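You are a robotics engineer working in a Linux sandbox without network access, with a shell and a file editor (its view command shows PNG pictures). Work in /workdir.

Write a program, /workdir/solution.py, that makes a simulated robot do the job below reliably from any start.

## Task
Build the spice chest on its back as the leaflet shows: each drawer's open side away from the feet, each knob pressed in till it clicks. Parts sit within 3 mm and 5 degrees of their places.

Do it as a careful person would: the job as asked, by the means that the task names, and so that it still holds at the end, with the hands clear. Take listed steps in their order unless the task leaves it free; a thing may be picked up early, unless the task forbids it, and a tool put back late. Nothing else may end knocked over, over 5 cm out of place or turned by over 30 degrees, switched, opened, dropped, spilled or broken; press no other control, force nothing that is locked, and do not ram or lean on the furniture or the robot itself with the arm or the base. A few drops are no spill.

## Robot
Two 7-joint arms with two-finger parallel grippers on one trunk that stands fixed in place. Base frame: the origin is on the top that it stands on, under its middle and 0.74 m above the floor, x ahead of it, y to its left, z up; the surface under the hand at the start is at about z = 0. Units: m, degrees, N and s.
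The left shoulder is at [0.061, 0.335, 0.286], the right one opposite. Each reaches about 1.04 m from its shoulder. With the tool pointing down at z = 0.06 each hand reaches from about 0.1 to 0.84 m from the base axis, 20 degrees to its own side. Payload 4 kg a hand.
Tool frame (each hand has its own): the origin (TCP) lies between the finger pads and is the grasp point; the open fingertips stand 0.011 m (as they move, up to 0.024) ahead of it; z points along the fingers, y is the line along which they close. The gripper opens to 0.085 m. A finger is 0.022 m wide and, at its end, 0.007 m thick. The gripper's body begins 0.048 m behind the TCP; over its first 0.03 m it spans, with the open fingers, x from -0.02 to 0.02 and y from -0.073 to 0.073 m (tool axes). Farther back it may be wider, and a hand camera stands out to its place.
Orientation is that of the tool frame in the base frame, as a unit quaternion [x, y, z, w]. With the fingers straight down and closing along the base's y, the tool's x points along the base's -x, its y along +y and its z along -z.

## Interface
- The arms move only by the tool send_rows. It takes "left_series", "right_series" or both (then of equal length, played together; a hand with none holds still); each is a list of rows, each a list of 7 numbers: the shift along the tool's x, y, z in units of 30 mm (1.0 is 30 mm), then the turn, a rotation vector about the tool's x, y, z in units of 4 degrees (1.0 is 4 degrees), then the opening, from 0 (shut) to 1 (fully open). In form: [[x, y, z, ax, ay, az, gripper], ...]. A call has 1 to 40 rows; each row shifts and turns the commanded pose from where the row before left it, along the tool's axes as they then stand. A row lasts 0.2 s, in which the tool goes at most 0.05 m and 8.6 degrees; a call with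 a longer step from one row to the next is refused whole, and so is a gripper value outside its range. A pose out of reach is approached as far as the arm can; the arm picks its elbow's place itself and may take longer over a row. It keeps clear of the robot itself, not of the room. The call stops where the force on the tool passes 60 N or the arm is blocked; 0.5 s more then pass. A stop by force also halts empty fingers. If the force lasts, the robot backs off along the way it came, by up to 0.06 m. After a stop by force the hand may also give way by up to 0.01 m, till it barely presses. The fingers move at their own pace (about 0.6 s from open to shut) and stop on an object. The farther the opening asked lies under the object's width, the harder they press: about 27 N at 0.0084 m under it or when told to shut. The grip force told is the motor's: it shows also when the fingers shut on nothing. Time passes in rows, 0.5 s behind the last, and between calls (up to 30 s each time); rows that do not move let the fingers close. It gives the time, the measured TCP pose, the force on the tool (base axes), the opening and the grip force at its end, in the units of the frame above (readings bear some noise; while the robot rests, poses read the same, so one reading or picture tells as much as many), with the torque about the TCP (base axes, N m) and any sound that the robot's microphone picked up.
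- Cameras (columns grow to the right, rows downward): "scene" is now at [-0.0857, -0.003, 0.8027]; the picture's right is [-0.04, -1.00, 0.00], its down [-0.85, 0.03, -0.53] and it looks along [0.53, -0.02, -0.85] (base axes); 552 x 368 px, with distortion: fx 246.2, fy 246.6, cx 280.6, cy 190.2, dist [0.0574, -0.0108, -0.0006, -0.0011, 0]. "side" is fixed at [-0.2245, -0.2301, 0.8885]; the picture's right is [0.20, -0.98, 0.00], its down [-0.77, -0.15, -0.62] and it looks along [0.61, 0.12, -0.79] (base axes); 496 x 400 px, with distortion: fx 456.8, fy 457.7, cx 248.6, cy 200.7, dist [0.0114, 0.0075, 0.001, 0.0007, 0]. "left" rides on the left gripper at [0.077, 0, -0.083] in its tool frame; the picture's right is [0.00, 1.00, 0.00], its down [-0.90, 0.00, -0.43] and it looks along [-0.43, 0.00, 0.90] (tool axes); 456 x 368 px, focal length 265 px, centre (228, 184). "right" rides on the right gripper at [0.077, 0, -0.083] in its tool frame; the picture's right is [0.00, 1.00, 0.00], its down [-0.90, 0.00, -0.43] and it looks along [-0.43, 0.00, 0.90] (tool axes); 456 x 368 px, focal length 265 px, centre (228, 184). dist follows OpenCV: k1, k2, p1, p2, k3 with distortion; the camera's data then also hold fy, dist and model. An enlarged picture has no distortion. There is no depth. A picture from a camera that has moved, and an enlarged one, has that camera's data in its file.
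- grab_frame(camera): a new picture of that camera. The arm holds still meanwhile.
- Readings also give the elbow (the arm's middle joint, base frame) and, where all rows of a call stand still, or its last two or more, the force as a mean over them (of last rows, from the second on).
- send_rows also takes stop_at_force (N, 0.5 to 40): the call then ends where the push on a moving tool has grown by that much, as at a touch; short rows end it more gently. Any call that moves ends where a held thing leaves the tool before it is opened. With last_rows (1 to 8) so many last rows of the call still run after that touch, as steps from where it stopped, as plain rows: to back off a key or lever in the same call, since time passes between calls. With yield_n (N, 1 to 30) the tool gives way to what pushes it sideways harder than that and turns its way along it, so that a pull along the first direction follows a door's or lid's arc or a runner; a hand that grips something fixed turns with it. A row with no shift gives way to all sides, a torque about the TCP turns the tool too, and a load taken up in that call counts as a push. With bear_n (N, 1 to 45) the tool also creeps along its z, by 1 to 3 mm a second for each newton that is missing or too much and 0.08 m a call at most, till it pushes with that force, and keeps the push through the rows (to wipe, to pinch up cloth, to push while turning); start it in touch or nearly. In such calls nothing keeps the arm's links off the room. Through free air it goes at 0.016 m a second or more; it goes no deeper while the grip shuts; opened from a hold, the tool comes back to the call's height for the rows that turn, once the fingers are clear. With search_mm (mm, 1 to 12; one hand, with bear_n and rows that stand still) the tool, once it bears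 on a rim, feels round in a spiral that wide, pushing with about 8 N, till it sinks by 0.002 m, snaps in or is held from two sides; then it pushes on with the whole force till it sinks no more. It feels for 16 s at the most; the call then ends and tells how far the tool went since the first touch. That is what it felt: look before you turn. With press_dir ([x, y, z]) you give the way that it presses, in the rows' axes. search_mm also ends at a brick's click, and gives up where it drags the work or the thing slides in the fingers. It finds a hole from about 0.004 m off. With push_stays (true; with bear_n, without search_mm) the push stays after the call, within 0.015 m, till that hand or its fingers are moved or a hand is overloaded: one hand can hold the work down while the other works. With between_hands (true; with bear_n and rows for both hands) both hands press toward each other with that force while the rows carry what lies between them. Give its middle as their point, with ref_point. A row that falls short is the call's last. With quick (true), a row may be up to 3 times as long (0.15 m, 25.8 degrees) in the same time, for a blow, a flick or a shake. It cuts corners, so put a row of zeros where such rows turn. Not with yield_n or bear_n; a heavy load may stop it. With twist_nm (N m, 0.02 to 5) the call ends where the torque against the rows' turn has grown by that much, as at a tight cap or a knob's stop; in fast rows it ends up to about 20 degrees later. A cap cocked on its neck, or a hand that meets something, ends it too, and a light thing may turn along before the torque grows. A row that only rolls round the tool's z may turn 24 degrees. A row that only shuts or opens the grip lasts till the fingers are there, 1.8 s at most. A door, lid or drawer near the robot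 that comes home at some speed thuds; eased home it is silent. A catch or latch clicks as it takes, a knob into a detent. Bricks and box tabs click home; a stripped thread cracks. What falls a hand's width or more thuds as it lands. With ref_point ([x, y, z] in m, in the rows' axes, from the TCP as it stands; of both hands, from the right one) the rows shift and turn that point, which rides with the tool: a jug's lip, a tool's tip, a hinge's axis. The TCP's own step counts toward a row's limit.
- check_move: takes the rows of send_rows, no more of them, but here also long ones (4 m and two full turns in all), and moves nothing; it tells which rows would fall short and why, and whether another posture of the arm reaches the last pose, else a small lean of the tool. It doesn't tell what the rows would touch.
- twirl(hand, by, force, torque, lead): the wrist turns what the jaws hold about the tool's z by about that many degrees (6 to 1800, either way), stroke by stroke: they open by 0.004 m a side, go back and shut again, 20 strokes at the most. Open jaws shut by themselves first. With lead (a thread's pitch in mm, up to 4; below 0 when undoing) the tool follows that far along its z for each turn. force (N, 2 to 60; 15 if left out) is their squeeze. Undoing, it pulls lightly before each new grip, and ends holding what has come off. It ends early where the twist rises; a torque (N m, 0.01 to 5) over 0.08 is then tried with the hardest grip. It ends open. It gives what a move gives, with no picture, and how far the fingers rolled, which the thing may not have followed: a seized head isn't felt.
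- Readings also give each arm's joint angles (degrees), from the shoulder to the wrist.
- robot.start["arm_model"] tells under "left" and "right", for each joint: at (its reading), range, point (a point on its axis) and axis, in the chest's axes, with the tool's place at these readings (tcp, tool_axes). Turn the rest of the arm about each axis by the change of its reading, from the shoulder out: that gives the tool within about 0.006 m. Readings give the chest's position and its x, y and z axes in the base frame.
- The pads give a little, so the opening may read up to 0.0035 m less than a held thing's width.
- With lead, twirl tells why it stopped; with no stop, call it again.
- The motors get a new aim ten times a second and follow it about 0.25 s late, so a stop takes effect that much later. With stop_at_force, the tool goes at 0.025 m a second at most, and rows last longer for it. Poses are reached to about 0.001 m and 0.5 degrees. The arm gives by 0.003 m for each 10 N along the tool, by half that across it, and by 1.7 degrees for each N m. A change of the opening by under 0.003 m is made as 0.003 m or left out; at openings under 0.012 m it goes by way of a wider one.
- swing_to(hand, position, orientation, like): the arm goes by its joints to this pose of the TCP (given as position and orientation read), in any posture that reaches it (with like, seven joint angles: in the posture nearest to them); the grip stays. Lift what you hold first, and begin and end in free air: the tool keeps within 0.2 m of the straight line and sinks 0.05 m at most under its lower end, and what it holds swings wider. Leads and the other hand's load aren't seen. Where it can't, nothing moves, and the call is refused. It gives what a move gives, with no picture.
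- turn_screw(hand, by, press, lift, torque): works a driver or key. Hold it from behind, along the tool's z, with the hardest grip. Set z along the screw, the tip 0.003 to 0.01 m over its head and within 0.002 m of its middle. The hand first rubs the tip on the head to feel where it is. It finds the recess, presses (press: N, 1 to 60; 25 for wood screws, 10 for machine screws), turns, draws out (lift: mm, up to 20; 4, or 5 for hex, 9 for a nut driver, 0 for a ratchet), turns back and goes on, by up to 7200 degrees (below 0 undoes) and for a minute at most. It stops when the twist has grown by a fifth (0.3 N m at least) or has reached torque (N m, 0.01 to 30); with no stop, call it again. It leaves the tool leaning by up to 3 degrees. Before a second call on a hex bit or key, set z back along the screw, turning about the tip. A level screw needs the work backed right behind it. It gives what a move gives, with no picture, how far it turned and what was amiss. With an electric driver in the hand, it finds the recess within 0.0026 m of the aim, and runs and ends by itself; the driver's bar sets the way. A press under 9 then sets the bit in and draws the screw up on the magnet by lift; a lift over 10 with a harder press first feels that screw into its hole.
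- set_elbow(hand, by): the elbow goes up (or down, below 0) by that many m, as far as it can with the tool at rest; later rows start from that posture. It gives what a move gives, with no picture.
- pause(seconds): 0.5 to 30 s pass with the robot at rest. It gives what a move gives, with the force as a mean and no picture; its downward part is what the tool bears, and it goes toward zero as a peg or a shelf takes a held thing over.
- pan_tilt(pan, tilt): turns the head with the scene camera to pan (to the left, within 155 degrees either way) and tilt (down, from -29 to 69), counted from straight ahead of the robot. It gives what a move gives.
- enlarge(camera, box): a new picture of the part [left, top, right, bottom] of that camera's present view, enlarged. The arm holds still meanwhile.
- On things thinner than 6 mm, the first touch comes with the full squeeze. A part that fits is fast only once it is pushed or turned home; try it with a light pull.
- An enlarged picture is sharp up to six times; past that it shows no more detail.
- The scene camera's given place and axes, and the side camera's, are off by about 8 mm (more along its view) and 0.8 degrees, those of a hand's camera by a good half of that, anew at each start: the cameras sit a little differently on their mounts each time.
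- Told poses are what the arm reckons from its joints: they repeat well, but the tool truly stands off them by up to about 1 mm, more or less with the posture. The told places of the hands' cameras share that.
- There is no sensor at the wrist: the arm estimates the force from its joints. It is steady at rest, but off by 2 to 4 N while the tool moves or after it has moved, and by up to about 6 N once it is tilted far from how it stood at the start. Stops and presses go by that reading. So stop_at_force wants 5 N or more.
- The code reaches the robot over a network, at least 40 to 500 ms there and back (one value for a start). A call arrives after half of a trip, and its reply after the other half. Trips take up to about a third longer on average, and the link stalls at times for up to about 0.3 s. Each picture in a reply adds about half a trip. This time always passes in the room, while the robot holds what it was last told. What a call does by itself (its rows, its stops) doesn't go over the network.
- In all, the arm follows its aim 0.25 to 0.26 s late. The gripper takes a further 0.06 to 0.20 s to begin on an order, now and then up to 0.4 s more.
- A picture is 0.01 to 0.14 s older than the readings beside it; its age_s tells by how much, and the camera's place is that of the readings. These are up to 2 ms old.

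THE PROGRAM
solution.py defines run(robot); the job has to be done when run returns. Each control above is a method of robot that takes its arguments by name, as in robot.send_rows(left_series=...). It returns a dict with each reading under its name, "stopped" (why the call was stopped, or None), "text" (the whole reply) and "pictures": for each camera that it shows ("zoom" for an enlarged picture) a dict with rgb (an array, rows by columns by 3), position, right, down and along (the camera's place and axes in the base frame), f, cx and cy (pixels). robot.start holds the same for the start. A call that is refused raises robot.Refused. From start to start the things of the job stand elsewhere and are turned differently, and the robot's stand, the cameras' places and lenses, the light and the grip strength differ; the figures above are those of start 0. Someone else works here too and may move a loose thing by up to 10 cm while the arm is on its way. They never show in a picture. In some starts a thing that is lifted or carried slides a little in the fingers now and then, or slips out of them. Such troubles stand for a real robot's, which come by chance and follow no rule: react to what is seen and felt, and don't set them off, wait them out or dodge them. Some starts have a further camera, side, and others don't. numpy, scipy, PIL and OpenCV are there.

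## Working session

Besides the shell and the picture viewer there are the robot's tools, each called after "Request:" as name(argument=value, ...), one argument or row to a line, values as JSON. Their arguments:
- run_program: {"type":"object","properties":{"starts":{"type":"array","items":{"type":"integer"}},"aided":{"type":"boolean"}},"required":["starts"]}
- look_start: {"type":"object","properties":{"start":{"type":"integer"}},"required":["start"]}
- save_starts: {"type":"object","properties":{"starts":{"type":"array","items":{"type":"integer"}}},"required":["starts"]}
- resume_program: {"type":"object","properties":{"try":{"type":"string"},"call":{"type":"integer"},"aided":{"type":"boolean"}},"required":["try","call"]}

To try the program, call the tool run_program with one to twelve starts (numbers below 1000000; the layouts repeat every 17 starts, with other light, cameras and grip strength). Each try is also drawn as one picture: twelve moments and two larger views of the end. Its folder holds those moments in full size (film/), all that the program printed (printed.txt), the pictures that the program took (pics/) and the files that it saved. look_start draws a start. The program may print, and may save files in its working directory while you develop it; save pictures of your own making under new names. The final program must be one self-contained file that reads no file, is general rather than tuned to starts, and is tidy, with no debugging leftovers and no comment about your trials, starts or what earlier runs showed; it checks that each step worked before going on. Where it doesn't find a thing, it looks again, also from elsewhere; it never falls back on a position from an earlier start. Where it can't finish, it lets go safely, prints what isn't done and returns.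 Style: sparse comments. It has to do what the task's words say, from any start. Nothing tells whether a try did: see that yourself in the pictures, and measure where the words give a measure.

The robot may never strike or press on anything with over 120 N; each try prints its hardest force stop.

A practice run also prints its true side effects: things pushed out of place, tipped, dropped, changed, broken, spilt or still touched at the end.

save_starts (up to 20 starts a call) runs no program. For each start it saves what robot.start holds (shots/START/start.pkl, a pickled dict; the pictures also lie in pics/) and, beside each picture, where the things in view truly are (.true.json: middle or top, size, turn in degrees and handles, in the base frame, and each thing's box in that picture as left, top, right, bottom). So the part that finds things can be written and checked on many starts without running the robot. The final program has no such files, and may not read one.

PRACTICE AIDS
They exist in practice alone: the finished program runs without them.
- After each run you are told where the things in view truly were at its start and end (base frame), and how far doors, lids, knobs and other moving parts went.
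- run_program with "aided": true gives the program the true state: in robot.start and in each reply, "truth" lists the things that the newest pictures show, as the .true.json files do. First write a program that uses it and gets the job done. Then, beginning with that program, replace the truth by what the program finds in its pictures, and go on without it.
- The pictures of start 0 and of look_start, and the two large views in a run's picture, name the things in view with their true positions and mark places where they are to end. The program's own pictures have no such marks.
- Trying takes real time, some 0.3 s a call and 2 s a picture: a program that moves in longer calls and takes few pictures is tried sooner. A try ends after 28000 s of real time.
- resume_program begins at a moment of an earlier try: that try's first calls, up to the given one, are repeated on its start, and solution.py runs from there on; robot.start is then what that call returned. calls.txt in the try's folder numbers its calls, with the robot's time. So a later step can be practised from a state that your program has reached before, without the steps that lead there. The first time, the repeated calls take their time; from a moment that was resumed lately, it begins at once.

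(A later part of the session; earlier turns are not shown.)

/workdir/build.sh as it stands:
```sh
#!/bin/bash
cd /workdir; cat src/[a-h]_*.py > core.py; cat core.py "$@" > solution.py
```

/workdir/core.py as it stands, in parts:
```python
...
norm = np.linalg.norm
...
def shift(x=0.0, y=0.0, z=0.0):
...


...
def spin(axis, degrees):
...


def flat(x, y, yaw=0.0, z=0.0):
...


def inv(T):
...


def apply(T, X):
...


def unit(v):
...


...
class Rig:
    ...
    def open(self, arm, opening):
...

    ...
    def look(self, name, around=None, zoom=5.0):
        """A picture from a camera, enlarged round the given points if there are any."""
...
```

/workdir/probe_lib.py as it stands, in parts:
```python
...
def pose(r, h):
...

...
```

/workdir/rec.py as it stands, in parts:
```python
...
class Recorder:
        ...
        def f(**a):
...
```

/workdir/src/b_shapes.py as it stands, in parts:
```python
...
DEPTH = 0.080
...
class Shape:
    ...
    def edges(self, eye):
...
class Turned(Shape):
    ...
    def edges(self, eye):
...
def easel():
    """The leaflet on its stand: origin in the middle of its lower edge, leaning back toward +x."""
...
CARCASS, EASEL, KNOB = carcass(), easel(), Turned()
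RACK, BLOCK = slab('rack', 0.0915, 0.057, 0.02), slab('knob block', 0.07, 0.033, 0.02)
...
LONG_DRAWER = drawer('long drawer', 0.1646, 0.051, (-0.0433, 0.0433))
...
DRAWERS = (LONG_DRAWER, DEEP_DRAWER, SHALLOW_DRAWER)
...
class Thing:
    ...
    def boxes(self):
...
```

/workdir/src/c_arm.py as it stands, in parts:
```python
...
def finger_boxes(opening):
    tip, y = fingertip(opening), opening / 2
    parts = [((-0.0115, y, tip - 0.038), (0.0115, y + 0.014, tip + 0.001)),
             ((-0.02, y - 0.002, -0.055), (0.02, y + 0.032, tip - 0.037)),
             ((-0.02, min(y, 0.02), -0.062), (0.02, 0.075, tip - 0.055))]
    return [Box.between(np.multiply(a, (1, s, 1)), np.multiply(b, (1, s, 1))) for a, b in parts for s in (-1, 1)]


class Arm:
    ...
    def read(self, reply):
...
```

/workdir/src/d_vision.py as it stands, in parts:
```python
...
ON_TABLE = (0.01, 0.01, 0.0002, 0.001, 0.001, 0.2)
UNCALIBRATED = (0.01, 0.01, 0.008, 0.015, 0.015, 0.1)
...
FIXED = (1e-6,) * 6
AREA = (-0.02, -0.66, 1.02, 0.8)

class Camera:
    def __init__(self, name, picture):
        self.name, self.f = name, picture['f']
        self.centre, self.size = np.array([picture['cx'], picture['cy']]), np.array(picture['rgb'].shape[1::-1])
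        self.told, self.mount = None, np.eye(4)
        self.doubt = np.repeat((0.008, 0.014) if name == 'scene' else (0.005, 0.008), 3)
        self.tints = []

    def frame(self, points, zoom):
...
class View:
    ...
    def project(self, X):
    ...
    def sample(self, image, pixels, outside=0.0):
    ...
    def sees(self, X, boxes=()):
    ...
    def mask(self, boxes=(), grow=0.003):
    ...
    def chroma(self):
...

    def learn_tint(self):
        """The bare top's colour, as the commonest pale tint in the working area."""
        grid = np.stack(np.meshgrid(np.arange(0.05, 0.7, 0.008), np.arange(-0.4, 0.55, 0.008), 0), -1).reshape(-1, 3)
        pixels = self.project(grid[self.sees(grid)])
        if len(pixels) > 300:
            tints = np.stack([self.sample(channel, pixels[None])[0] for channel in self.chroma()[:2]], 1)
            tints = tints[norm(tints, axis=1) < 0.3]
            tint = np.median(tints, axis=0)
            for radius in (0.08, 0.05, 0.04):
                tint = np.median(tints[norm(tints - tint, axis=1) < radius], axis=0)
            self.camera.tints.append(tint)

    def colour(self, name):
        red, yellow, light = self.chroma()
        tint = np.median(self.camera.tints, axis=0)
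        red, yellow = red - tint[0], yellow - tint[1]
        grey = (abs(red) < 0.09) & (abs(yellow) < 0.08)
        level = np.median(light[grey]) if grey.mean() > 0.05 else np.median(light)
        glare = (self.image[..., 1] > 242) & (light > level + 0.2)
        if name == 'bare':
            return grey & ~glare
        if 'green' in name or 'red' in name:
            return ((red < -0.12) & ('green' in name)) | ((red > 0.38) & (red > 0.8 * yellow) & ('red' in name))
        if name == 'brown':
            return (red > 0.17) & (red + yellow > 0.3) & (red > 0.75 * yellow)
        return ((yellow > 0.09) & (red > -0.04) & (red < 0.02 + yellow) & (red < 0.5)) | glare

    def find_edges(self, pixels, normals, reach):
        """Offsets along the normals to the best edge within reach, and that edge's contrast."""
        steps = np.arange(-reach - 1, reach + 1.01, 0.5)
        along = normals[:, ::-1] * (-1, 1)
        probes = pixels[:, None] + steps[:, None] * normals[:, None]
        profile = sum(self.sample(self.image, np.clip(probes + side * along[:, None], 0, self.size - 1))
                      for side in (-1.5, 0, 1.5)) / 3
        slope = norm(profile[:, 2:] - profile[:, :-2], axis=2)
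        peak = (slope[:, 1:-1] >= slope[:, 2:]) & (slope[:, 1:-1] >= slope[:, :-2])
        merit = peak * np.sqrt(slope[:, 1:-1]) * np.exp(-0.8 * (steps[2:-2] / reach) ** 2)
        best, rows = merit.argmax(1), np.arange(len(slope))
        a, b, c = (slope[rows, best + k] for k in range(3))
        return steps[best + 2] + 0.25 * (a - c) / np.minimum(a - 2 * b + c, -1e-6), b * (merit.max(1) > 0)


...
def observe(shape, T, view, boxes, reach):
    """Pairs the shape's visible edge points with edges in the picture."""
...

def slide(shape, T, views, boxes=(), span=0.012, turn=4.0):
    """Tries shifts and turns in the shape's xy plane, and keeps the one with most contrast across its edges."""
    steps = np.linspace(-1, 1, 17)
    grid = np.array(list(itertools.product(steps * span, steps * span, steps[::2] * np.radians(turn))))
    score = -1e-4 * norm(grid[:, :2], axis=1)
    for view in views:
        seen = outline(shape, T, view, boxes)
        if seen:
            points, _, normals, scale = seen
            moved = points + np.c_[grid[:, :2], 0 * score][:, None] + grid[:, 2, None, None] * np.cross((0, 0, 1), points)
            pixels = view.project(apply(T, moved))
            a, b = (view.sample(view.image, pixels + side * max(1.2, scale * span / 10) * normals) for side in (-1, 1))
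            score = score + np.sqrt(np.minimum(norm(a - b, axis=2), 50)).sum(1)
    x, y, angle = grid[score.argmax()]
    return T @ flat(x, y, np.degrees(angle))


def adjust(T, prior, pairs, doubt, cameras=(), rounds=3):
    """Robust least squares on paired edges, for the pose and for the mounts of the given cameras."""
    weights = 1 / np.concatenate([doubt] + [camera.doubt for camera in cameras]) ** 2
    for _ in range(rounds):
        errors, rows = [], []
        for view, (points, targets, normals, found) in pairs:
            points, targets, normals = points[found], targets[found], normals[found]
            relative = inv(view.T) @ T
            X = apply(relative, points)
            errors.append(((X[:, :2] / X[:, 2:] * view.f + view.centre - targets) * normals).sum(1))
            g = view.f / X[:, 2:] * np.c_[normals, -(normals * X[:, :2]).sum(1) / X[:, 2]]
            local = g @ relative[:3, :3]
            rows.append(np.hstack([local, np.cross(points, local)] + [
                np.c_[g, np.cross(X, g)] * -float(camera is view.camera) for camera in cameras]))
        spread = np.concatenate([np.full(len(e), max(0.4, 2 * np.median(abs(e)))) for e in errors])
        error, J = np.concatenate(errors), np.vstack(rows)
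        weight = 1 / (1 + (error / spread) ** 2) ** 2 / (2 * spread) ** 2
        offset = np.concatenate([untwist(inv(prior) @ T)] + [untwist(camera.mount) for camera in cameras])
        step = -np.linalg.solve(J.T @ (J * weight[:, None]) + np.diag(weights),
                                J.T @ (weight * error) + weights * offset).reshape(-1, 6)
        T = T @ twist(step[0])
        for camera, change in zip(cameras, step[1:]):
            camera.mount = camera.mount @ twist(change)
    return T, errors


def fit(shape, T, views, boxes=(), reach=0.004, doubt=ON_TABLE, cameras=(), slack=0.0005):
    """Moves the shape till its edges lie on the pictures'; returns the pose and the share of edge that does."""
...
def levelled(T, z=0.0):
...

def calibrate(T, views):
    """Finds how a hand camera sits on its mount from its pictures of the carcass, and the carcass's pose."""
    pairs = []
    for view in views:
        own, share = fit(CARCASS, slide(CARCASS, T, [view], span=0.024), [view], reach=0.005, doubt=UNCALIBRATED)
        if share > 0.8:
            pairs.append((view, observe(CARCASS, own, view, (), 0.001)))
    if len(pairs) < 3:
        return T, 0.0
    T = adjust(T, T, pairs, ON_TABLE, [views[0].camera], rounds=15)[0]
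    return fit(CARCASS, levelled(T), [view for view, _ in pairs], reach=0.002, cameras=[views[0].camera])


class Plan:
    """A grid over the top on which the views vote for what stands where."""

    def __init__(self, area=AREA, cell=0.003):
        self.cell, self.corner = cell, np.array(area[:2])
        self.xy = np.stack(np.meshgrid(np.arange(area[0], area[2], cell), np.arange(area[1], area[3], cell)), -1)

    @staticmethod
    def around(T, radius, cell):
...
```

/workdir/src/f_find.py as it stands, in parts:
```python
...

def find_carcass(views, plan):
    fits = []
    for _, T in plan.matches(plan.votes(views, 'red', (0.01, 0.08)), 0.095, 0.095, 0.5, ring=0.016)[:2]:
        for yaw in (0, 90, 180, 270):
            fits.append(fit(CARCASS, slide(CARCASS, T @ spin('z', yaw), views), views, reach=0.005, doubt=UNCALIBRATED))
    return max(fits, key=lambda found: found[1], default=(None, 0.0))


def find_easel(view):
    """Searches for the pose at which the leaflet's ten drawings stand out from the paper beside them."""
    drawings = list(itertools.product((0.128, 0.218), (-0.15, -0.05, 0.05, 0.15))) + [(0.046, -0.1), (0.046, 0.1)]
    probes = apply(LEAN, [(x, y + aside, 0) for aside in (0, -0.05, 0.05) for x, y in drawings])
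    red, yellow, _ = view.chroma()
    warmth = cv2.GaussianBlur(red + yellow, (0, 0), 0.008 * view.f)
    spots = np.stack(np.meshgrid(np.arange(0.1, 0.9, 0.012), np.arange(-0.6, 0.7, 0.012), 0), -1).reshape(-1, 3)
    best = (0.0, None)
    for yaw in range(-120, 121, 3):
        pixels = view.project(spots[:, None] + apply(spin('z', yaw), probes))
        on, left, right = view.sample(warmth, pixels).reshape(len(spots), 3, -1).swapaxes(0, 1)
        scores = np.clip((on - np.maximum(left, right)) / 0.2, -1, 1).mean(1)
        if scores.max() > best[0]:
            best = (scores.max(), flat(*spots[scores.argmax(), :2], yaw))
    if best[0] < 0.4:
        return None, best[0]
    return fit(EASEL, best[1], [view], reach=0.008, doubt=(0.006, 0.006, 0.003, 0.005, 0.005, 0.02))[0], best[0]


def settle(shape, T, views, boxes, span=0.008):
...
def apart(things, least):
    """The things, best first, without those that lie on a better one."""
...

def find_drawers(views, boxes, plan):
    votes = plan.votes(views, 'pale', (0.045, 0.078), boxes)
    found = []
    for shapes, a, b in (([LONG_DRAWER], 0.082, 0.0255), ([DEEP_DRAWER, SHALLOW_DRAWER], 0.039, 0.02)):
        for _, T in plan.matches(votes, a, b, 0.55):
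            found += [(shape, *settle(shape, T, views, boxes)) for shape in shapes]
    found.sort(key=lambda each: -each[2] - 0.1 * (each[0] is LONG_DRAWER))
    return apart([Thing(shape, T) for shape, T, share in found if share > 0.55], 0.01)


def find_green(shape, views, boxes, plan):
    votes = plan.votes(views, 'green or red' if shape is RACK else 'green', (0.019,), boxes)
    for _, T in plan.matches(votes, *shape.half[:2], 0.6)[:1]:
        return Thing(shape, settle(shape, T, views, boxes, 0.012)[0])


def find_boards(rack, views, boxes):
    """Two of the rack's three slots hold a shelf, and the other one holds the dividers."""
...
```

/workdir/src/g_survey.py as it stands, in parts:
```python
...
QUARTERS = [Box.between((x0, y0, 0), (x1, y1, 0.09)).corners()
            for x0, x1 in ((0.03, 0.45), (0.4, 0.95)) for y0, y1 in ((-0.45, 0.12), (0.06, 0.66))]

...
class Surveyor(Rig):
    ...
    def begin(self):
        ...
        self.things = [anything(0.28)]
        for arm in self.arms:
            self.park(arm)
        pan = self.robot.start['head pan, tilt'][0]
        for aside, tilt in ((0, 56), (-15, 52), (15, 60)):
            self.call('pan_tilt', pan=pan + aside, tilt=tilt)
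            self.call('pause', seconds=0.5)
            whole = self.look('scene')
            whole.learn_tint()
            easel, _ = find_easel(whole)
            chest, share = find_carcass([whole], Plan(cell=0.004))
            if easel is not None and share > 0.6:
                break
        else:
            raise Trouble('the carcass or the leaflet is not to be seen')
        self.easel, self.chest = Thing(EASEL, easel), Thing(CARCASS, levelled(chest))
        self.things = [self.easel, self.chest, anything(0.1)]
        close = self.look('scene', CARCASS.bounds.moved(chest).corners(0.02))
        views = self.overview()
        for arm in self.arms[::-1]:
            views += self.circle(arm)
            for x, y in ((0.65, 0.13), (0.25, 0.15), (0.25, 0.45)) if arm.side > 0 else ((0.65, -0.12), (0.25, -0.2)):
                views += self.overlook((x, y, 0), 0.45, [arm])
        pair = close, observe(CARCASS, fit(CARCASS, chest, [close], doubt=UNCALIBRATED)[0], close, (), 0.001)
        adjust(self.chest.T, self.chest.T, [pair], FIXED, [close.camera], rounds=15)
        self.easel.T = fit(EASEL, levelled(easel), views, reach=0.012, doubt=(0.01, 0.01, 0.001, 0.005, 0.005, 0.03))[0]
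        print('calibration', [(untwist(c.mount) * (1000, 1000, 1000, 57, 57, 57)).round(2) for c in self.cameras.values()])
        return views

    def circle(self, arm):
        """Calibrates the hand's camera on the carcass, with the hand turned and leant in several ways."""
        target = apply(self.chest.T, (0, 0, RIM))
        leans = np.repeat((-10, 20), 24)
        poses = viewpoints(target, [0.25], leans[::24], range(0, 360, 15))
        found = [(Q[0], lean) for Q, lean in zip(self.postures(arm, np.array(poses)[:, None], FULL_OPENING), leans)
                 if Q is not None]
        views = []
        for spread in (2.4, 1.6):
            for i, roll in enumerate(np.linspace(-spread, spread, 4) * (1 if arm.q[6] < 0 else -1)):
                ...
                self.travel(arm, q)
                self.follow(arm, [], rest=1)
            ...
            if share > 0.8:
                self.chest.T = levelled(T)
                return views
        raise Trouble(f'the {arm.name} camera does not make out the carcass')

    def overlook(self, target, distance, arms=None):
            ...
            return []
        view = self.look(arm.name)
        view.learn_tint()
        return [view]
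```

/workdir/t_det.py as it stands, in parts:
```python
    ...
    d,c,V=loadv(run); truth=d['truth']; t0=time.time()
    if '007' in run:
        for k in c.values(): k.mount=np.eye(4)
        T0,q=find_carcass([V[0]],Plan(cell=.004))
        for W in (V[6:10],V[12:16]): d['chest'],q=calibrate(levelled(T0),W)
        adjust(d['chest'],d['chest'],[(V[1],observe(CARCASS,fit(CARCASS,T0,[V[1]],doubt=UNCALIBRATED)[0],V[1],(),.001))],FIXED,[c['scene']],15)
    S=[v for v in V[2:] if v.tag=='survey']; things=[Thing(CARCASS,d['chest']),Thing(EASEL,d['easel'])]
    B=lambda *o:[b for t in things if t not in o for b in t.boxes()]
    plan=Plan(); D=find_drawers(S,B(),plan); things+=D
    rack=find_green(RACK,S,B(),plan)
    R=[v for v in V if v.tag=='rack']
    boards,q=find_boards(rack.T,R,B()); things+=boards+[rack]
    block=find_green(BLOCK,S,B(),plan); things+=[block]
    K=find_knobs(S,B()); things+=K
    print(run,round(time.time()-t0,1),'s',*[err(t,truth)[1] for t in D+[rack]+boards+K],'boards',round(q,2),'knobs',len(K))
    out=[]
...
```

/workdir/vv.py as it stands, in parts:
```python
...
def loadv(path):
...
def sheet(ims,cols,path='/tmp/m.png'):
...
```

View /tmp/m.png

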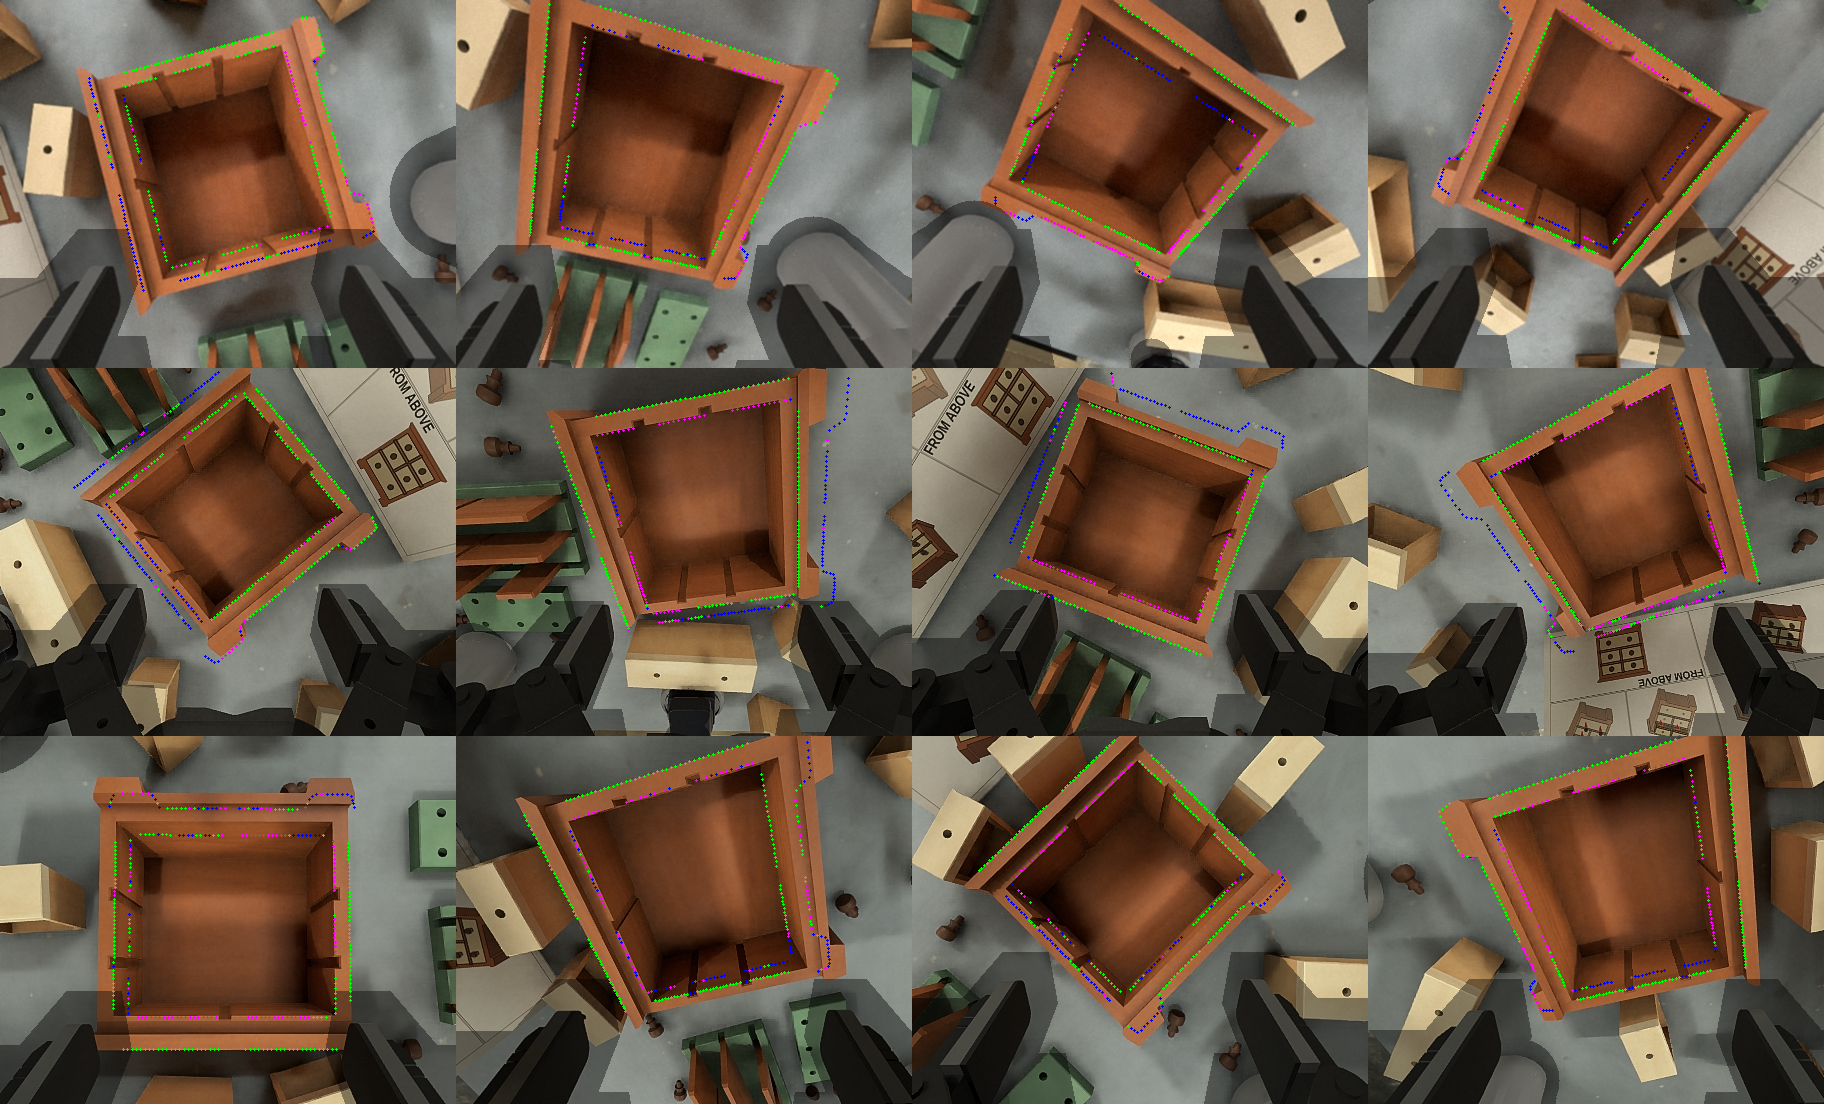

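```bash
cd /workdir && python3 - <<'E'
s=open('src/d_vision.py').read()
old=s[s.index("def calibrate("):s.index("class Plan:")]
s=s.replace(old,'')
s=s.replace("AREA = (-0.02, -0.66, 1.02, 0.8)","AREA = (-0.2, -0.62, 1.02, 0.78)")
s=s.replace('''        return ((yellow > 0.09) & (red > -0.04) & (red < 0.02 + yellow) & (red < 0.5)) | glare
''','''        return ((yellow > 0.07) & (red > -0.04)) | glare
''')
open('src/d_vision.py','w').write(s)
s=open('src/f_find.py').read()
old=s[s.index("def find_carcass("):s.index("def find_easel(")]
new='''def lock_on(T, view, span):
    """The carcass in one picture of a camera whose place is known only roughly."""
    best = (T, 0.0)
    for rise in (0, 0.006, -0.006, 0.012, -0.012, 0.018, -0.018):
        guess = shift(*unit(view.T[:3, 3] - T[:3, 3]) * rise) @ T
        best = max(best, fit(CARCASS, slide(CARCASS, guess, [view], span=span), [view], reach=0.004, doubt=UNCALIBRATED),
                   key=lambda found: found[1])
        if best[1] > 0.9:
            break
    return best


def find_carcass(view, plan):
    matches = plan.matches(plan.votes([view], 'red', (0.01, 0.08)), 0.095, 0.095, 0.5, ring=0.016)
    fits = [lock_on(T @ spin('z', yaw), view, 0.012) for _, T in matches[:2] for yaw in (0, 90, 180, 270)]
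    return max(fits, key=lambda found: found[1], default=(None, 0.0))


def calibrate(T, views, doubt=ON_TABLE):
    """Finds how a camera sits on its mount from its pictures of the carcass, and the carcass's pose."""
    locks = [(view, *lock_on(T, view, 0.024)) for view in views]
    pairs = [(view, observe(CARCASS, own, view, (), 0.001)) for view, own, share in locks if share > 0.8]
    if len(pairs) < min(3, len(views)):
        return T, 0.0
    T = adjust(T, T, pairs, doubt, [views[0].camera], rounds=15)[0]
    return fit(CARCASS, levelled(T), [view for view, _ in pairs], (), 0.002, doubt, [views[0].camera])


'''
s=s.replace(old,new)
s=s.replace('''    votes = plan.votes(views, 'green or red' if shape is RACK else 'green', (0.019,), boxes)
''','''    votes = plan.votes(views, 'green or red' if shape is RACK else 'green', (0.019,), boxes)
    votes = cv2.morphologyEx(votes, cv2.MORPH_CLOSE, np.ones((4, 4)))
''').replace("plan.matches(votes, *shape.half[:2], 0.6)","plan.matches(votes, *shape.half[:2], 0.5)")
open('src/f_find.py','w').write(s)
s=open('src/g_survey.py').read()
s=s.replace("find_carcass([whole], ","find_carcass(whole, ")
old=s[s.index("        pair = close"):s.index("        self.easel.T = fit")]
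s=s.replace(old,"        calibrate(self.chest.T, [close], FIXED)\n")
s=s.replace("((0.03, 0.45), (0.4, 0.95))","((-0.1, 0.42), (0.36, 0.95))")
open('src/g_survey.py','w').write(s)
s=open('src/c_arm.py').read()
s=s.replace("((-0.02, min(y, 0.02), -0.062), (0.02, 0.075, tip - 0.055))]","((-0.02, min(y, 0.02), -0.062), (0.02, 0.075, tip - 0.055)), ((-0.02, 0, -0.08), (0.022, 0.04, -0.046))]")
open('src/c_arm.py','w').write(s)
s=open('t_det.py').read()
old=s[s.index("    if '007' in run"):s.index("    S=[v")]
s=s.replace(old,'''    for k in c.values(): k.mount=np.eye(4)
    T0,q0=find_carcass(V[0],Plan(cell=.004)); qs=[q0]; d['chest']=levelled(T0)
    for W in (V[6:10],V[12:16]): d['chest'],q=calibrate(levelled(d['chest']),W); qs.append(q)
    qs.append(calibrate(d['chest'],[V[1]],FIXED)[1]); print(run,'cal',np.round(qs,2))
''')
s=s.replace('''    plan=Plan(); D=find_drawers(S,B(),plan); things+=D
    rack=find_green(RACK,S,B(),plan)
    R=[v for v in V if v.tag=='rack']
    boards,q=find_boards(rack.T,R,B()); things+=boards+[rack]
''','''    plan=Plan()
    rack=find_green(RACK,S,B(),plan)
    R=[v for v in V if v.tag=='rack']
    boards,q=find_boards(rack.T,R or S,B()); things+=boards+[rack]
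    D=find_drawers(S,B(),plan); things+=D
''').replace("print(run,round(time","print('   ',round(time")
open('t_det.py','w').write(s)
E
./build.sh rec.py tail_collect.py; python3 t_det.py runs/007_start* runs/008_start*
```

```text
runs/007_start0 cal [0.98 0.98 0.98 0.99]
    14.2 s shallo[1 2]-0 deep d[0 2]0 shallo[0 2]0 deep d[1 1]0 rack[ 1 11]1 double[8 8]1 double[1 1]1 wide d[1 1]0 narrow[0 0]0 knob[2 0] knob[0 1] knob[2 0] knob[ 0 -1] knob[2 1] knob[1 0] boards 0.4 knobs 6
    [('G', [0.2]), ('plain', [0.01]), ('G', []), ('G', [0.41])]
    c0.01(0.99) O0.64(0.99) O0.38(0.99) c0.02(0.93) c0.03(0.99) O0.55(0.99) O0.52(1.00)
runs/007_start2 cal [1.   0.98 0.98 0.99]
    15.6 s long d[2 1]0 shallo[2 1]-0 deep d[1 1]-0 shallo[2 1]0 rack[ 4 45]-79 double[ 8 50]-79 double[-15  -5]-78 wide d[91 61]-78 narrow[-11 115]-85 knob[0 0] knob[0 1] knob[ 0 -1] knob[1 1] knob[0 2] knob[0 1] knob[  45 -155] boards 0.17 knobs 7
    [('plain', []), ('G', [0.16]), ('G', []), ('G', [])]
    c0.04(0.93) O0.57(1.00) O0.49(0.99) c0.03(0.99) c0.03(0.99) O0.68(0.97) c0.01(0.99) O0.64(0.98)
runs/008_start1 cal [0.95 0.96 0.98 0.98]Traceback (most recent call last):
  File "/workdir/t_det.py", line 19, in <module>
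    boards,q=find_boards(rack.T,R or S,B()); things+=boards+[rack]
                         ^^^^^^
AttributeError: 'NoneType' object has no attribute 'T'
```

```bash
cd /workdir && cat > t_prep.py <<'E'
from vv import *
for run in sys.argv[1:]:
    d,c,V=loadv(run)
    for k in c.values(): k.mount=np.eye(4)
    T0,q0=find_carcass(V[0],Plan(cell=.004)); qs=[q0]; d['chest']=levelled(T0)
    for W in (V[6:10],V[12:16]): d['chest'],q=calibrate(levelled(d['chest']),W); qs.append(q)
    qs.append(calibrate(d['chest'],[V[1]],FIXED)[1]); print(run,'cal',np.round(qs,2),[np.round(k.tints,2).tolist() for k in c.values()])
    d['easel']=fit(EASEL, levelled(d['easel']), V[2:19], reach=0.012, doubt=(0.01, 0.01, 0.001, 0.005, 0.005, 0.03))[0]
    d['cameras']={n:k.__dict__ for n,k in c.items()}
    pickle.dump(d,open(run+'/views.pkl','wb'))
E
python3 t_prep.py runs/007_start* runs/008_start*
python3 - <<'E'
s=open('/workdir/t_det.py').read()
s=s.replace(s[s.index("    for k in c.values(): k.mount"):s.index("    S=[v")],'')
open('/workdir/t_det.py','w').write(s)
E
cat > /tmp/e.py <<'E'
import sys; sys.path.insert(0,'/workdir')
from vv import *
ims=[]
for run in sorted(glob.glob('runs/00[78]*')):
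    d,c,V=loadv(run)
    if not c['left'].tints: c['left'].tints=c['right'].tints
    S=[v for v in V[2:] if v.tag=='survey']; B=Thing(CARCASS,d['chest']).boxes()+Thing(EASEL,d['easel']).boxes()
    p=Plan()
    ims.append(((np.dstack([p.votes(S,col,h,B) for col,h in (('green or red',(.019,)),('green',(.019,)),('pale',(.045,.078)))])+1)*127).astype(np.uint8))
sheet(ims,5)
E
python3 /tmp/e.py
```

```text
runs/007_start0 cal [0.98 0.98 0.98 0.99] [[[-0.10000000149011612, -0.009999999776482582], [-0.10000000149011612, -0.019999999552965164], [-0.05000000074505806, 0.05000000074505806]], [[-0.09000000357627869, -0.019999999552965164], [-0.09000000357627869, -0.019999999552965164]], [[-0.07999999821186066, -0.009999999776482582]]]
runs/007_start2 cal [1.   0.98 0.98 0.99] [[[-0.11999999731779099, -0.07000000029802322], [-0.11999999731779099, -0.07000000029802322], [-0.11999999731779099, -0.07000000029802322]], [[-0.07999999821186066, -0.05000000074505806], [-0.07999999821186066, -0.03999999910593033]], [[-0.05999999865889549, -0.029999999329447746]]]
runs/008_start1 cal [0.95 0.96 0.98 0.98] [[[-0.10999999940395355, -0.019999999552965164], [-0.17000000178813934, -0.07999999821186066], [-0.18000000715255737, -0.09000000357627869]], [[-0.07000000029802322, -0.03999999910593033], [-0.07000000029802322, -0.05000000074505806]], [[-0.07999999821186066, -0.029999999329447746]]]
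runs/008_start11 cal [0.98 0.98 0.98 0.87] [[[0.05999999865889549, 0.05000000074505806], [0.05000000074505806, 0.05000000074505806], [0.10000000149011612, 0.12999999523162842]], [[0.029999999329447746, 0.03999999910593033], [0.029999999329447746, 0.03999999910593033]], [[-0.09000000357627869, -0.009999999776482582]]]
runs/008_start12 cal [1.   0.98 0.95 0.87] [[[-0.07000000029802322, -0.019999999552965164], [-0.07000000029802322, -0.019999999552965164], [-0.07000000029802322, -0.019999999552965164]], [[-0.10999999940395355, -0.05000000074505806], [-0.10999999940395355, -0.05000000074505806]], [[-0.029999999329447746, 0.019999999552965164]]]
runs/008_start14 cal [0.98 0.93 0.95 0.98] [[[-0.07000000029802322, -0.05000000074505806], [-0.07000000029802322, -0.05000000074505806], [-0.07000000029802322, -0.05000000074505806]], [[-0.09000000357627869, -0.05000000074505806], [-0.09000000357627869, -0.05000000074505806]], [[-0.029999999329447746, -0.03999999910593033]]]
runs/008_start3 cal [0.97 0.95 0.93 0.98] [[[-0.03999999910593033, 0.029999999329447746], [-0.029999999329447746, 0.029999999329447746], [-0.03999999910593033, 0.029999999329447746]], [[-0.05000000074505806, 0.03999999910593033], [-0.03999999910593033, 0.03999999910593033]], [[-0.019999999552965164, 0.05000000074505806]]]
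runs/008_start4 cal [0.97 0.98 0.96 0.73] [[], [[-0.0, 0.019999999552965164], [-0.0, 0.019999999552965164]], [[-0.03999999910593033, 0.009999999776482582]]]
runs/008_start6 cal [1.   0.98 0.96 0.98] [[], [[-0.019999999552965164, 0.05999999865889549], [-0.019999999552965164, 0.05999999865889549]], [[-0.07999999821186066, 0.019999999552965164]]]
runs/008_start8 cal [0.97 0.93 0.98 0.98] [[], [[0.009999999776482582, 0.11999999731779099], [-0.05000000074505806, 0.05999999865889549]], [[-0.019999999552965164, 0.07999999821186066]]]
```

View /tmp/m.png

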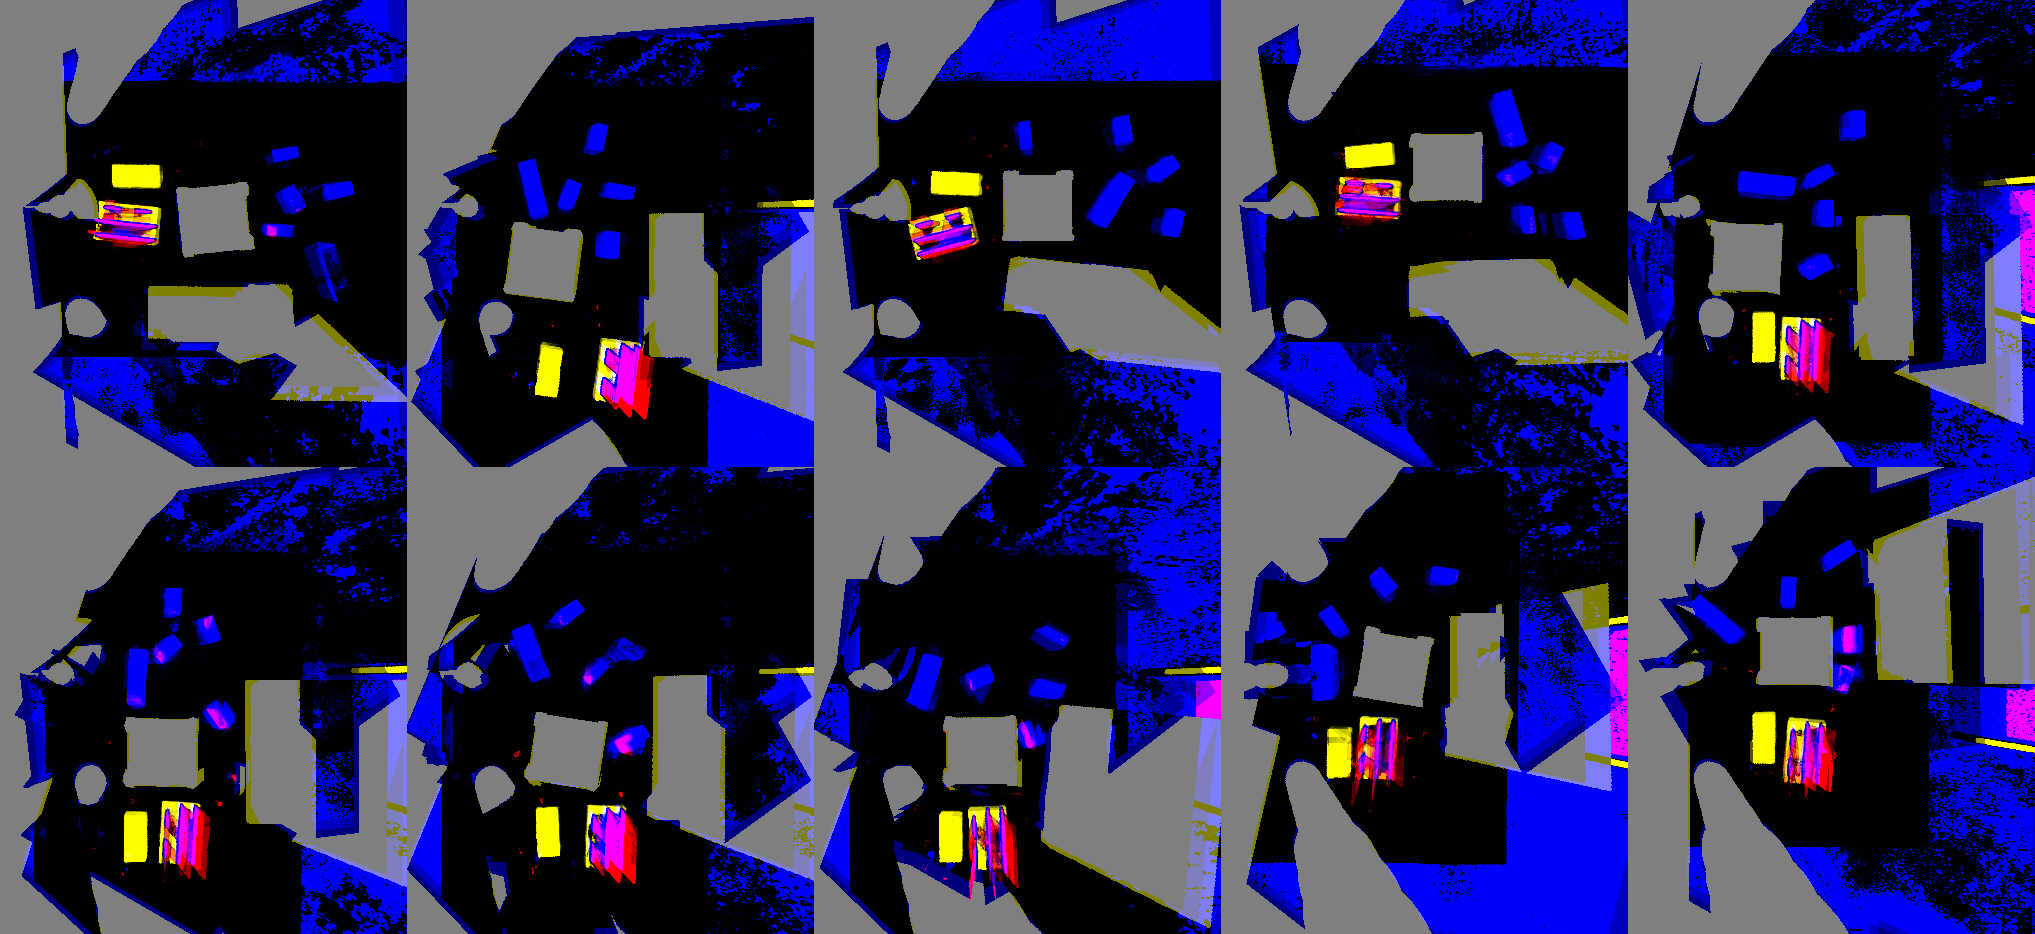

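```bash
cd /workdir && python3 - <<'E'
s=open('src/d_vision.py').read()
old=s[s.index("    def learn_tint(self):"):s.index("    def colour(self")]
s=s.replace(old,'')
s=s.replace('''        tint = np.median(self.camera.tints, axis=0)
        red, yellow = red - tint[0], yellow - tint[1]
''','''        red, yellow = red - self.camera.tint[0], yellow - self.camera.tint[1]
''')
s=s.replace("        self.tints = []\n",'''        self.tint = np.zeros(2)

    def learn_tint(self, views, boxes=()):
        """The bare top's colour, as the commonest pale tint in front of the robot."""
        grid = np.stack(np.meshgrid(np.arange(0.05, 0.48, 0.006), np.arange(-0.3, 0.4, 0.006), 0), -1).reshape(-1, 3)
        tints = np.vstack([view.sample(np.dstack(view.chroma()[:2]), view.project(grid)[None])[0][view.sees(grid, boxes)]
                           for view in views])
        self.tint = np.zeros(2)
        for radius in (0.3, 0.1, 0.06, 0.04, 0.04):
            self.tint = np.median(tints[norm(tints - self.tint, axis=1) < radius], axis=0)
''')
old=s[s.index("        grey = (abs(red)"):s.index("    def find_edges")]
s=s.replace(old,'''        grey = (abs(red) < 0.09) & (abs(yellow) < 0.08)
        if name == 'bare':
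            return grey
        if name == 'brown':
            return (red > 0.17) & (red + yellow > 0.3) & (red > 0.75 * yellow)
        if name == 'cream':
            return ((red + yellow > 0.08) & (red > -0.04) & (red < 0.26) & (yellow < 0.36)) | (self.image[..., 1] > 235)
        return ((red < -0.12) & ('green' in name)) | ((red > 0.38) & (red > 0.8 * yellow) & ('red' in name))

''')
old=s[s.index("def slide("):s.index("def adjust(")]
s=s.replace(old,'''def sharpest(shape, T, grid, views, boxes, blur, above=-1.0):
    """Of the shifts and turns (x, y, radians) in the shape's xy plane, the one with most contrast across its edges."""
    score = -1e-4 * norm(grid[:, :2], axis=1)
    c, s = np.cos(grid[:, 2:]), np.sin(grid[:, 2:])
    for view in views:
        points, tangents = shape.edges(apply(inv(T), view.T[:3, 3]))
        usable = view.sees(apply(T, points), boxes) & (points[:, 2] > above)
        if usable.sum() > 4:
            pixels, ahead = (view.project(apply(T, np.dstack([c * x - s * y + grid[:, :1], s * x + c * y + grid[:, 1:2], z + 0 * c])))
                             for x, y, z in (points[usable].T, (points + 1e-4 * tangents)[usable].T))
            across = unit(ahead - pixels)[..., ::-1] * (-1, 1) * max(1.2, blur * view.f / norm(view.T[:3, 3] - T[:3, 3]))
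            step = view.sample(view.image, pixels + across) - view.sample(view.image, pixels - across)
            score = score + np.sqrt(np.minimum(norm(step, axis=2), 50)).sum(1)
    x, y, angle = grid[score.argmax()]
    return T @ flat(x, y, np.degrees(angle))


def slide(shape, T, views, boxes=(), span=0.012, turn=4.0):
    steps = np.linspace(-1, 1, 2 * int(np.clip(span / 0.0015, 4, 8)) + 1)
    grid = np.array(list(itertools.product(steps * span, steps * span, np.linspace(-1, 1, 5) * np.radians(turn))))
    return sharpest(shape, T, grid, views, boxes, 0.8 * span * (steps[1] - steps[0]))


''')
open('src/d_vision.py','w').write(s)

s=open('src/f_find.py').read()
old=s[s.index("def find_drawers("):s.index("def find_green(")]
s=s.replace(old,'''def find_holes(view, boxes, plan):
    """Dark spots in cream faces at the height of a standing drawer: rows of x, y and how dark."""
    pixels = view.project(np.dstack([plan.xy, np.full(plan.xy.shape[:2], DEPTH)]))
    light = cv2.GaussianBlur(view.sample(view.chroma()[2], pixels), (0, 0), 0.0015 / plan.cell)
    cream = view.sample((view.colour('cream') * view.mask(boxes)).astype(np.float32), pixels)
    n = round(0.011 / plan.cell)
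    ring = cv2.circle(np.zeros((2 * n + 1, 2 * n + 1), np.uint8), (n, n), n, 1)
    dark = (cv2.erode(light, ring) - light) * (cv2.erode(cream, ring) > 0.5)
    spots = (dark > 0.2) & (dark == cv2.dilate(dark, np.ones_like(ring)))
    return np.c_[plan.xy[spots], dark[spots]]


def showing(views, X, boxes, count=3):
    """The views that show the point best."""
    views = [view for view in views if view.sees(np.array([X]), boxes)[0]]
    return sorted(views, key=lambda view: -view.f * (view.T[2, 3] - X[2]) / norm(view.T[:3, 3] - X) ** 2)[:count]


def find_drawers(views, boxes, plan):
    holes = np.vstack([find_holes(view, boxes, plan) for view in views])
    turns = np.radians(np.arange(0, 360, 3))
    found, tried = [], []
    for x, y, _ in holes[np.argsort(-holes[:, 2])]:
        if len(tried) < 16 and all(np.hypot(x - u, y - v) > 0.015 for u, v in tried):
            tried.append((x, y))
            best = showing(views, (x, y, DEPTH + 0.001), boxes)
            for shape in DRAWERS:
                grid = np.c_[-shape.holes[0] * np.cos(turns), -shape.holes[0] * np.sin(turns), turns]
                T = sharpest(shape, flat(x, y), grid, best, boxes, 0.003, above=DEPTH - 0.002)
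                found.append((shape, *settle(shape, T, best, boxes, 0.005)))
    found.sort(key=lambda each: -each[2] - 0.1 * (each[0] is LONG_DRAWER))
    print('     shares', [(f[0].name[:2], round(float(f[2]), 2)) for f in found])
    return apart([Thing(shape, T) for shape, T, share in found if share > 0.6], 0.01)


''')
s=s.replace("plan.matches(votes, *shape.half[:2], 0.5)","plan.matches(votes, *shape.half[:2], 0.3)")
open('src/f_find.py','w').write(s)

s=open('t_det.py').read()
s=s.replace("    plan=Plan()\n","""    plan=Plan()
    for n,W in (('scene',V[:1]),('right',V[6:10]),('left',V[12:16])): c[n].learn_tint(W,B() if n!='scene' else ())
    print(run,[np.round(k.tint.astype(float),2).tolist() for k in c.values()])
    block=find_green(BLOCK,S,B(),plan); things+=[block]
""").replace("    block=find_green(BLOCK,S,B(),plan); things+=[block]\n    K","    K").replace("find_drawers(S,B(),plan)","find_drawers(S,B(),Plan(cell=.002))")
open('t_det.py','w').write(s)
s=open('src/g_survey.py').read()
s=s.replace("whole.learn_tint()","whole.camera.learn_tint([whole])").replace('''        view = self.look(arm.name)
        view.learn_tint()
        return [view]''','''        return [self.look(arm.name)]''').replace('''                self.chest.T = levelled(T)
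''','''                self.chest.T = levelled(T)
                views[0].camera.learn_tint(views, self.easel.boxes() + self.chest.boxes())
''')
open('src/g_survey.py','w').write(s)
E
./build.sh rec.py tail_collect.py; python3 t_det.py runs/007_start* runs/008_start*
```

```text
runs/007_start0 [[-0.1, -0.02], [-0.09, -0.02], [-0.08, -0.01]]
     shares [('lo', 0.63), ('sh', 0.7), ('lo', 0.59), ('sh', 0.62), ('de', 0.62), ('de', 0.56), ('de', 0.49), ('de', 0.48), ('lo', 0.35), ('de', 0.45), ('lo', 0.34), ('lo', 0.3), ('sh', 0.4), ('sh', 0.38), ('lo', 0.26), ('de', 0.35), ('lo', 0.22), ('de', 0.26), ('sh', 0.23), ('sh', 0.2), ('sh', 0.19)]
    7.4 s long d[-1  3]1 shallo[2 2]-0 shallo[1 1]0 deep d[1 1]-0 rack[ 1 11]1 double[8 8]1 double[0 1]1 wide d[1 1]0 narrow[0 0]0 knob[2 0] knob[0 1] knob[2 0] knob[ 0 -1] knob[2 1] knob[1 0] boards 0.41 knobs 6
    [('G', [0.2]), ('plain', [0.01]), ('G', []), ('G', [0.4])]
    c0.01(1.00) O0.64(0.99) c0.01(0.99) c0.03(0.99) O0.55(0.99) O0.37(0.98) c0.02(0.92)
runs/007_start2 [[-0.12, -0.07], [-0.08, -0.04], [-0.06, -0.02]]
     shares [('lo', 0.89), ('de', 0.95), ('sh', 0.87), ('sh', 0.77), ('sh', 0.75), ('de', 0.72), ('de', 0.65), ('lo', 0.45), ('de', 0.51), ('lo', 0.41), ('lo', 0.4), ('lo', 0.34), ('de', 0.38), ('lo', 0.28), ('sh', 0.36), ('sh', 0.28), ('de', 0.27), ('sh', 0.21)]
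    6.8 s long d[2 0]0 deep d[1 1]0 shallo[1 2]-1 shallo[2 1]0 deep d[1 1]0 rack[ 4 45]-79 double[10 45]-75 double[-16  -4]-77 wide d[91 61]-78 narrow[-12 116]90 knob[0 0] knob[0 1] knob[ 0 -1] knob[1 1] knob[0 2] knob[0 1] knob[116  70] boards 0.19 knobs 7
    [('plain', []), ('G', [0.19]), ('G', []), ('G', [])]
    c0.04(0.93) O0.57(1.00) c0.03(0.99) O0.37(0.99) O0.49(0.99) c0.03(0.99) c0.01(0.99) O0.64(0.98) O0.67(0.97) c0.03(0.99)
runs/008_start1 [[-0.17, -0.08], [-0.07, -0.05], [-0.08, -0.03]]
     shares [('lo', 0.74), ('lo', 0.68), ('de', 0.75), ('sh', 0.7), ('sh', 0.65), ('de', 0.6), ('sh', 0.5), ('de', 0.49), ('lo', 0.39), ('sh', 0.48), ('lo', 0.31), ('lo', 0.3), ('de', 0.38), ('lo', 0.28), ('de', 0.3), ('de', 0.27), ('sh', 0.23), ('sh', 0.22)]
    7.7 s long d[ 0 -1]-0 deep d[ 0 -2]-0 shallo[3 0]1 shallo[0 3]0 rack[ -1 -12]0 double[ -1 -47]-4 double[-9 -4]0 wide d[118  48]-4 narrow[-69  99]0 knob[3 0] knob[1 1] knob[1 1] knob[0 1] knob[ 0 -1] knob[ 3 -2] boards 0.16 knobs 6
    [('plain', []), ('G', [0.01]), ('plain', [0.02]), ('G', [0.17])]
    c0.01(0.99) O0.41(0.98) c0.02(0.99) O0.61(0.99)
runs/008_start11 [[0.05, 0.05], [0.03, 0.04], [-0.09, -0.01]]
     shares [('lo', 0.69), ('lo', 0.61), ('sh', 0.56), ('sh', 0.53), ('de', 0.48), ('de', 0.47), ('de', 0.47), ('sh', 0.47), ('de', 0.44), ('de', 0.42), ('lo', 0.3), ('sh', 0.38), ('lo', 0.26), ('lo', 0.23), ('lo', 0.21), ('de', 0.29), ('sh', 0.26), ('sh', 0.22)]
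    7.9 s long d[-1  1]-1 rack[ 0 -2]1 double[1 2]1 double[0 1]1 wide d[0 0]1 narrow[0 1]1 knob[-3  1] knob[-2  0] knob[ 0 -3] knob[-3 -3] knob[-1  2] knob[-1 -2] boards 0.41 knobs 6
    [('G', [0.42]), ('plain', [0.02]), ('G', []), ('G', [0.49])]
    O0.48(0.97) c0.01(1.00)
runs/008_start12 [[-0.06, -0.02], [-0.1, -0.05], [-0.02, 0.02]]
     shares [('sh', 0.98), ('de', 0.91), ('de', 0.74), ('lo', 0.63), ('lo', 0.63), ('de', 0.72), ('sh', 0.53), ('lo', 0.43), ('sh', 0.52), ('lo', 0.38), ('de', 0.39), ('lo', 0.27), ('sh', 0.35), ('de', 0.34), ('lo', 0.2), ('de', 0.25), ('sh', 0.23), ('sh', 0.2)]
    7.9 s shallo[-1 -2]1 deep d[-1 -3]-1 long d[-2  0]-0 deep d[ 1 -2]-0 rack[ 36 -36]89 double[-7 10]88 double[-13 -72]87 wide d[ 30 -74]86 narrow[120   9]-88 knob[ 2 -2] knob[-1 -2] knob[ 1 -1] knob[3 0] knob[ -97 -344] boards 0.22 knobs 5
    [('G', []), ('G', []), ('G', [0.03, 0.06]), ('G', [])]
    O0.44(0.99) c0.02(0.98) c0.02(0.94) O0.57(0.99) c0.02(0.84) O0.27(0.98) O0.38(0.98) c0.02(0.95)
runs/008_start14 [[-0.08, -0.05], [-0.09, -0.05], [-0.03, -0.04]]
     shares [('lo', 0.92), ('sh', 0.85), ('lo', 0.69), ('de', 0.78), ('de', 0.77), ('sh', 0.7), ('lo', 0.48), ('sh', 0.53), ('lo', 0.38), ('de', 0.47), ('de', 0.43), ('sh', 0.41), ('de', 0.39), ('lo', 0.28), ('de', 0.37), ('lo', 0.24), ('lo', 0.18), ('sh', 0.24), ('sh', 0.18), ('de', 0.1), ('sh', 0.06)]
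    7.5 s long d[ 1 -1]-0 shallo[0 0]0 deep d[3 0]1 deep d[2 0]1 shallo[1 1]-0 rack[10 -1]-0 double[5 0]-4 double[ 0 -1]0 wide d[ 1 -1]1 narrow[ 0 -1]-0 knob[ 1 -1] knob[-1  1] knob[ 0 -2] knob[-2  0] knob[ 0 -2] knob[ 0 -1] boards 0.31 knobs 6
    [('plain', [0.01]), ('G', [0.46]), ('G', [0.62]), ('G', [])]
    O0.36(0.78) c0.02(0.98) O0.32(0.95) c0.04(0.99) O0.16(0.47) c0.02(0.93) c0.01(0.91) O0.47(0.95) c0.01(0.92) O0.62(0.99)
runs/008_start3 [[-0.04, 0.03], [-0.04, 0.05], [-0.01, 0.05]]
     shares [('sh', 0.94), ('de', 0.87), ('lo', 0.64), ('de', 0.7), ('sh', 0.58), ('sh', 0.57), ('de', 0.46), ('lo', 0.36), ('lo', 0.35), ('de', 0.45), ('de', 0.42), ('lo', 0.32), ('lo', 0.31), ('sh', 0.41), ('de', 0.39), ('lo', 0.26), ('lo', 0.22), ('sh', 0.3), ('sh', 0.27), ('sh', 0.25), ('de', 0.24)]
    9.9 s shallo[1 1]0 deep d[0 1]0 long d[ 2 -1]1 deep d[3 1]1 rack[33 25]5 double[ 1 14]0 double[ 1 15]1 wide d[130 -59]-1 narrow[102 119]-0 knob[-2  1] knob[ 0 -1] knob[-4 -2] knob[-2 -4] knob[-1 -4] knob[ 0 -1] knob[  54 -105] knob[ 320 -338] knob[  30 -455] knob[  -5 -424] boards 0.11 knobs 10
    [('G', [0.02]), ('G', []), ('plain', [0.03]), ('G', [0.01])]
    O0.55(0.95) c0.02(0.99) O0.52(0.91) c0.01(0.91) O1.07(0.89) c0.01(1.00) O0.78(0.93) c0.02(0.93)Traceback (most recent call last):
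  File "/workdir/t_det.py", line 9, in <module>
    d,c,V=loadv(run); truth=d['truth']; t0=time.time()
                            ~^^^^^^^^^
KeyError: 'truth'
```

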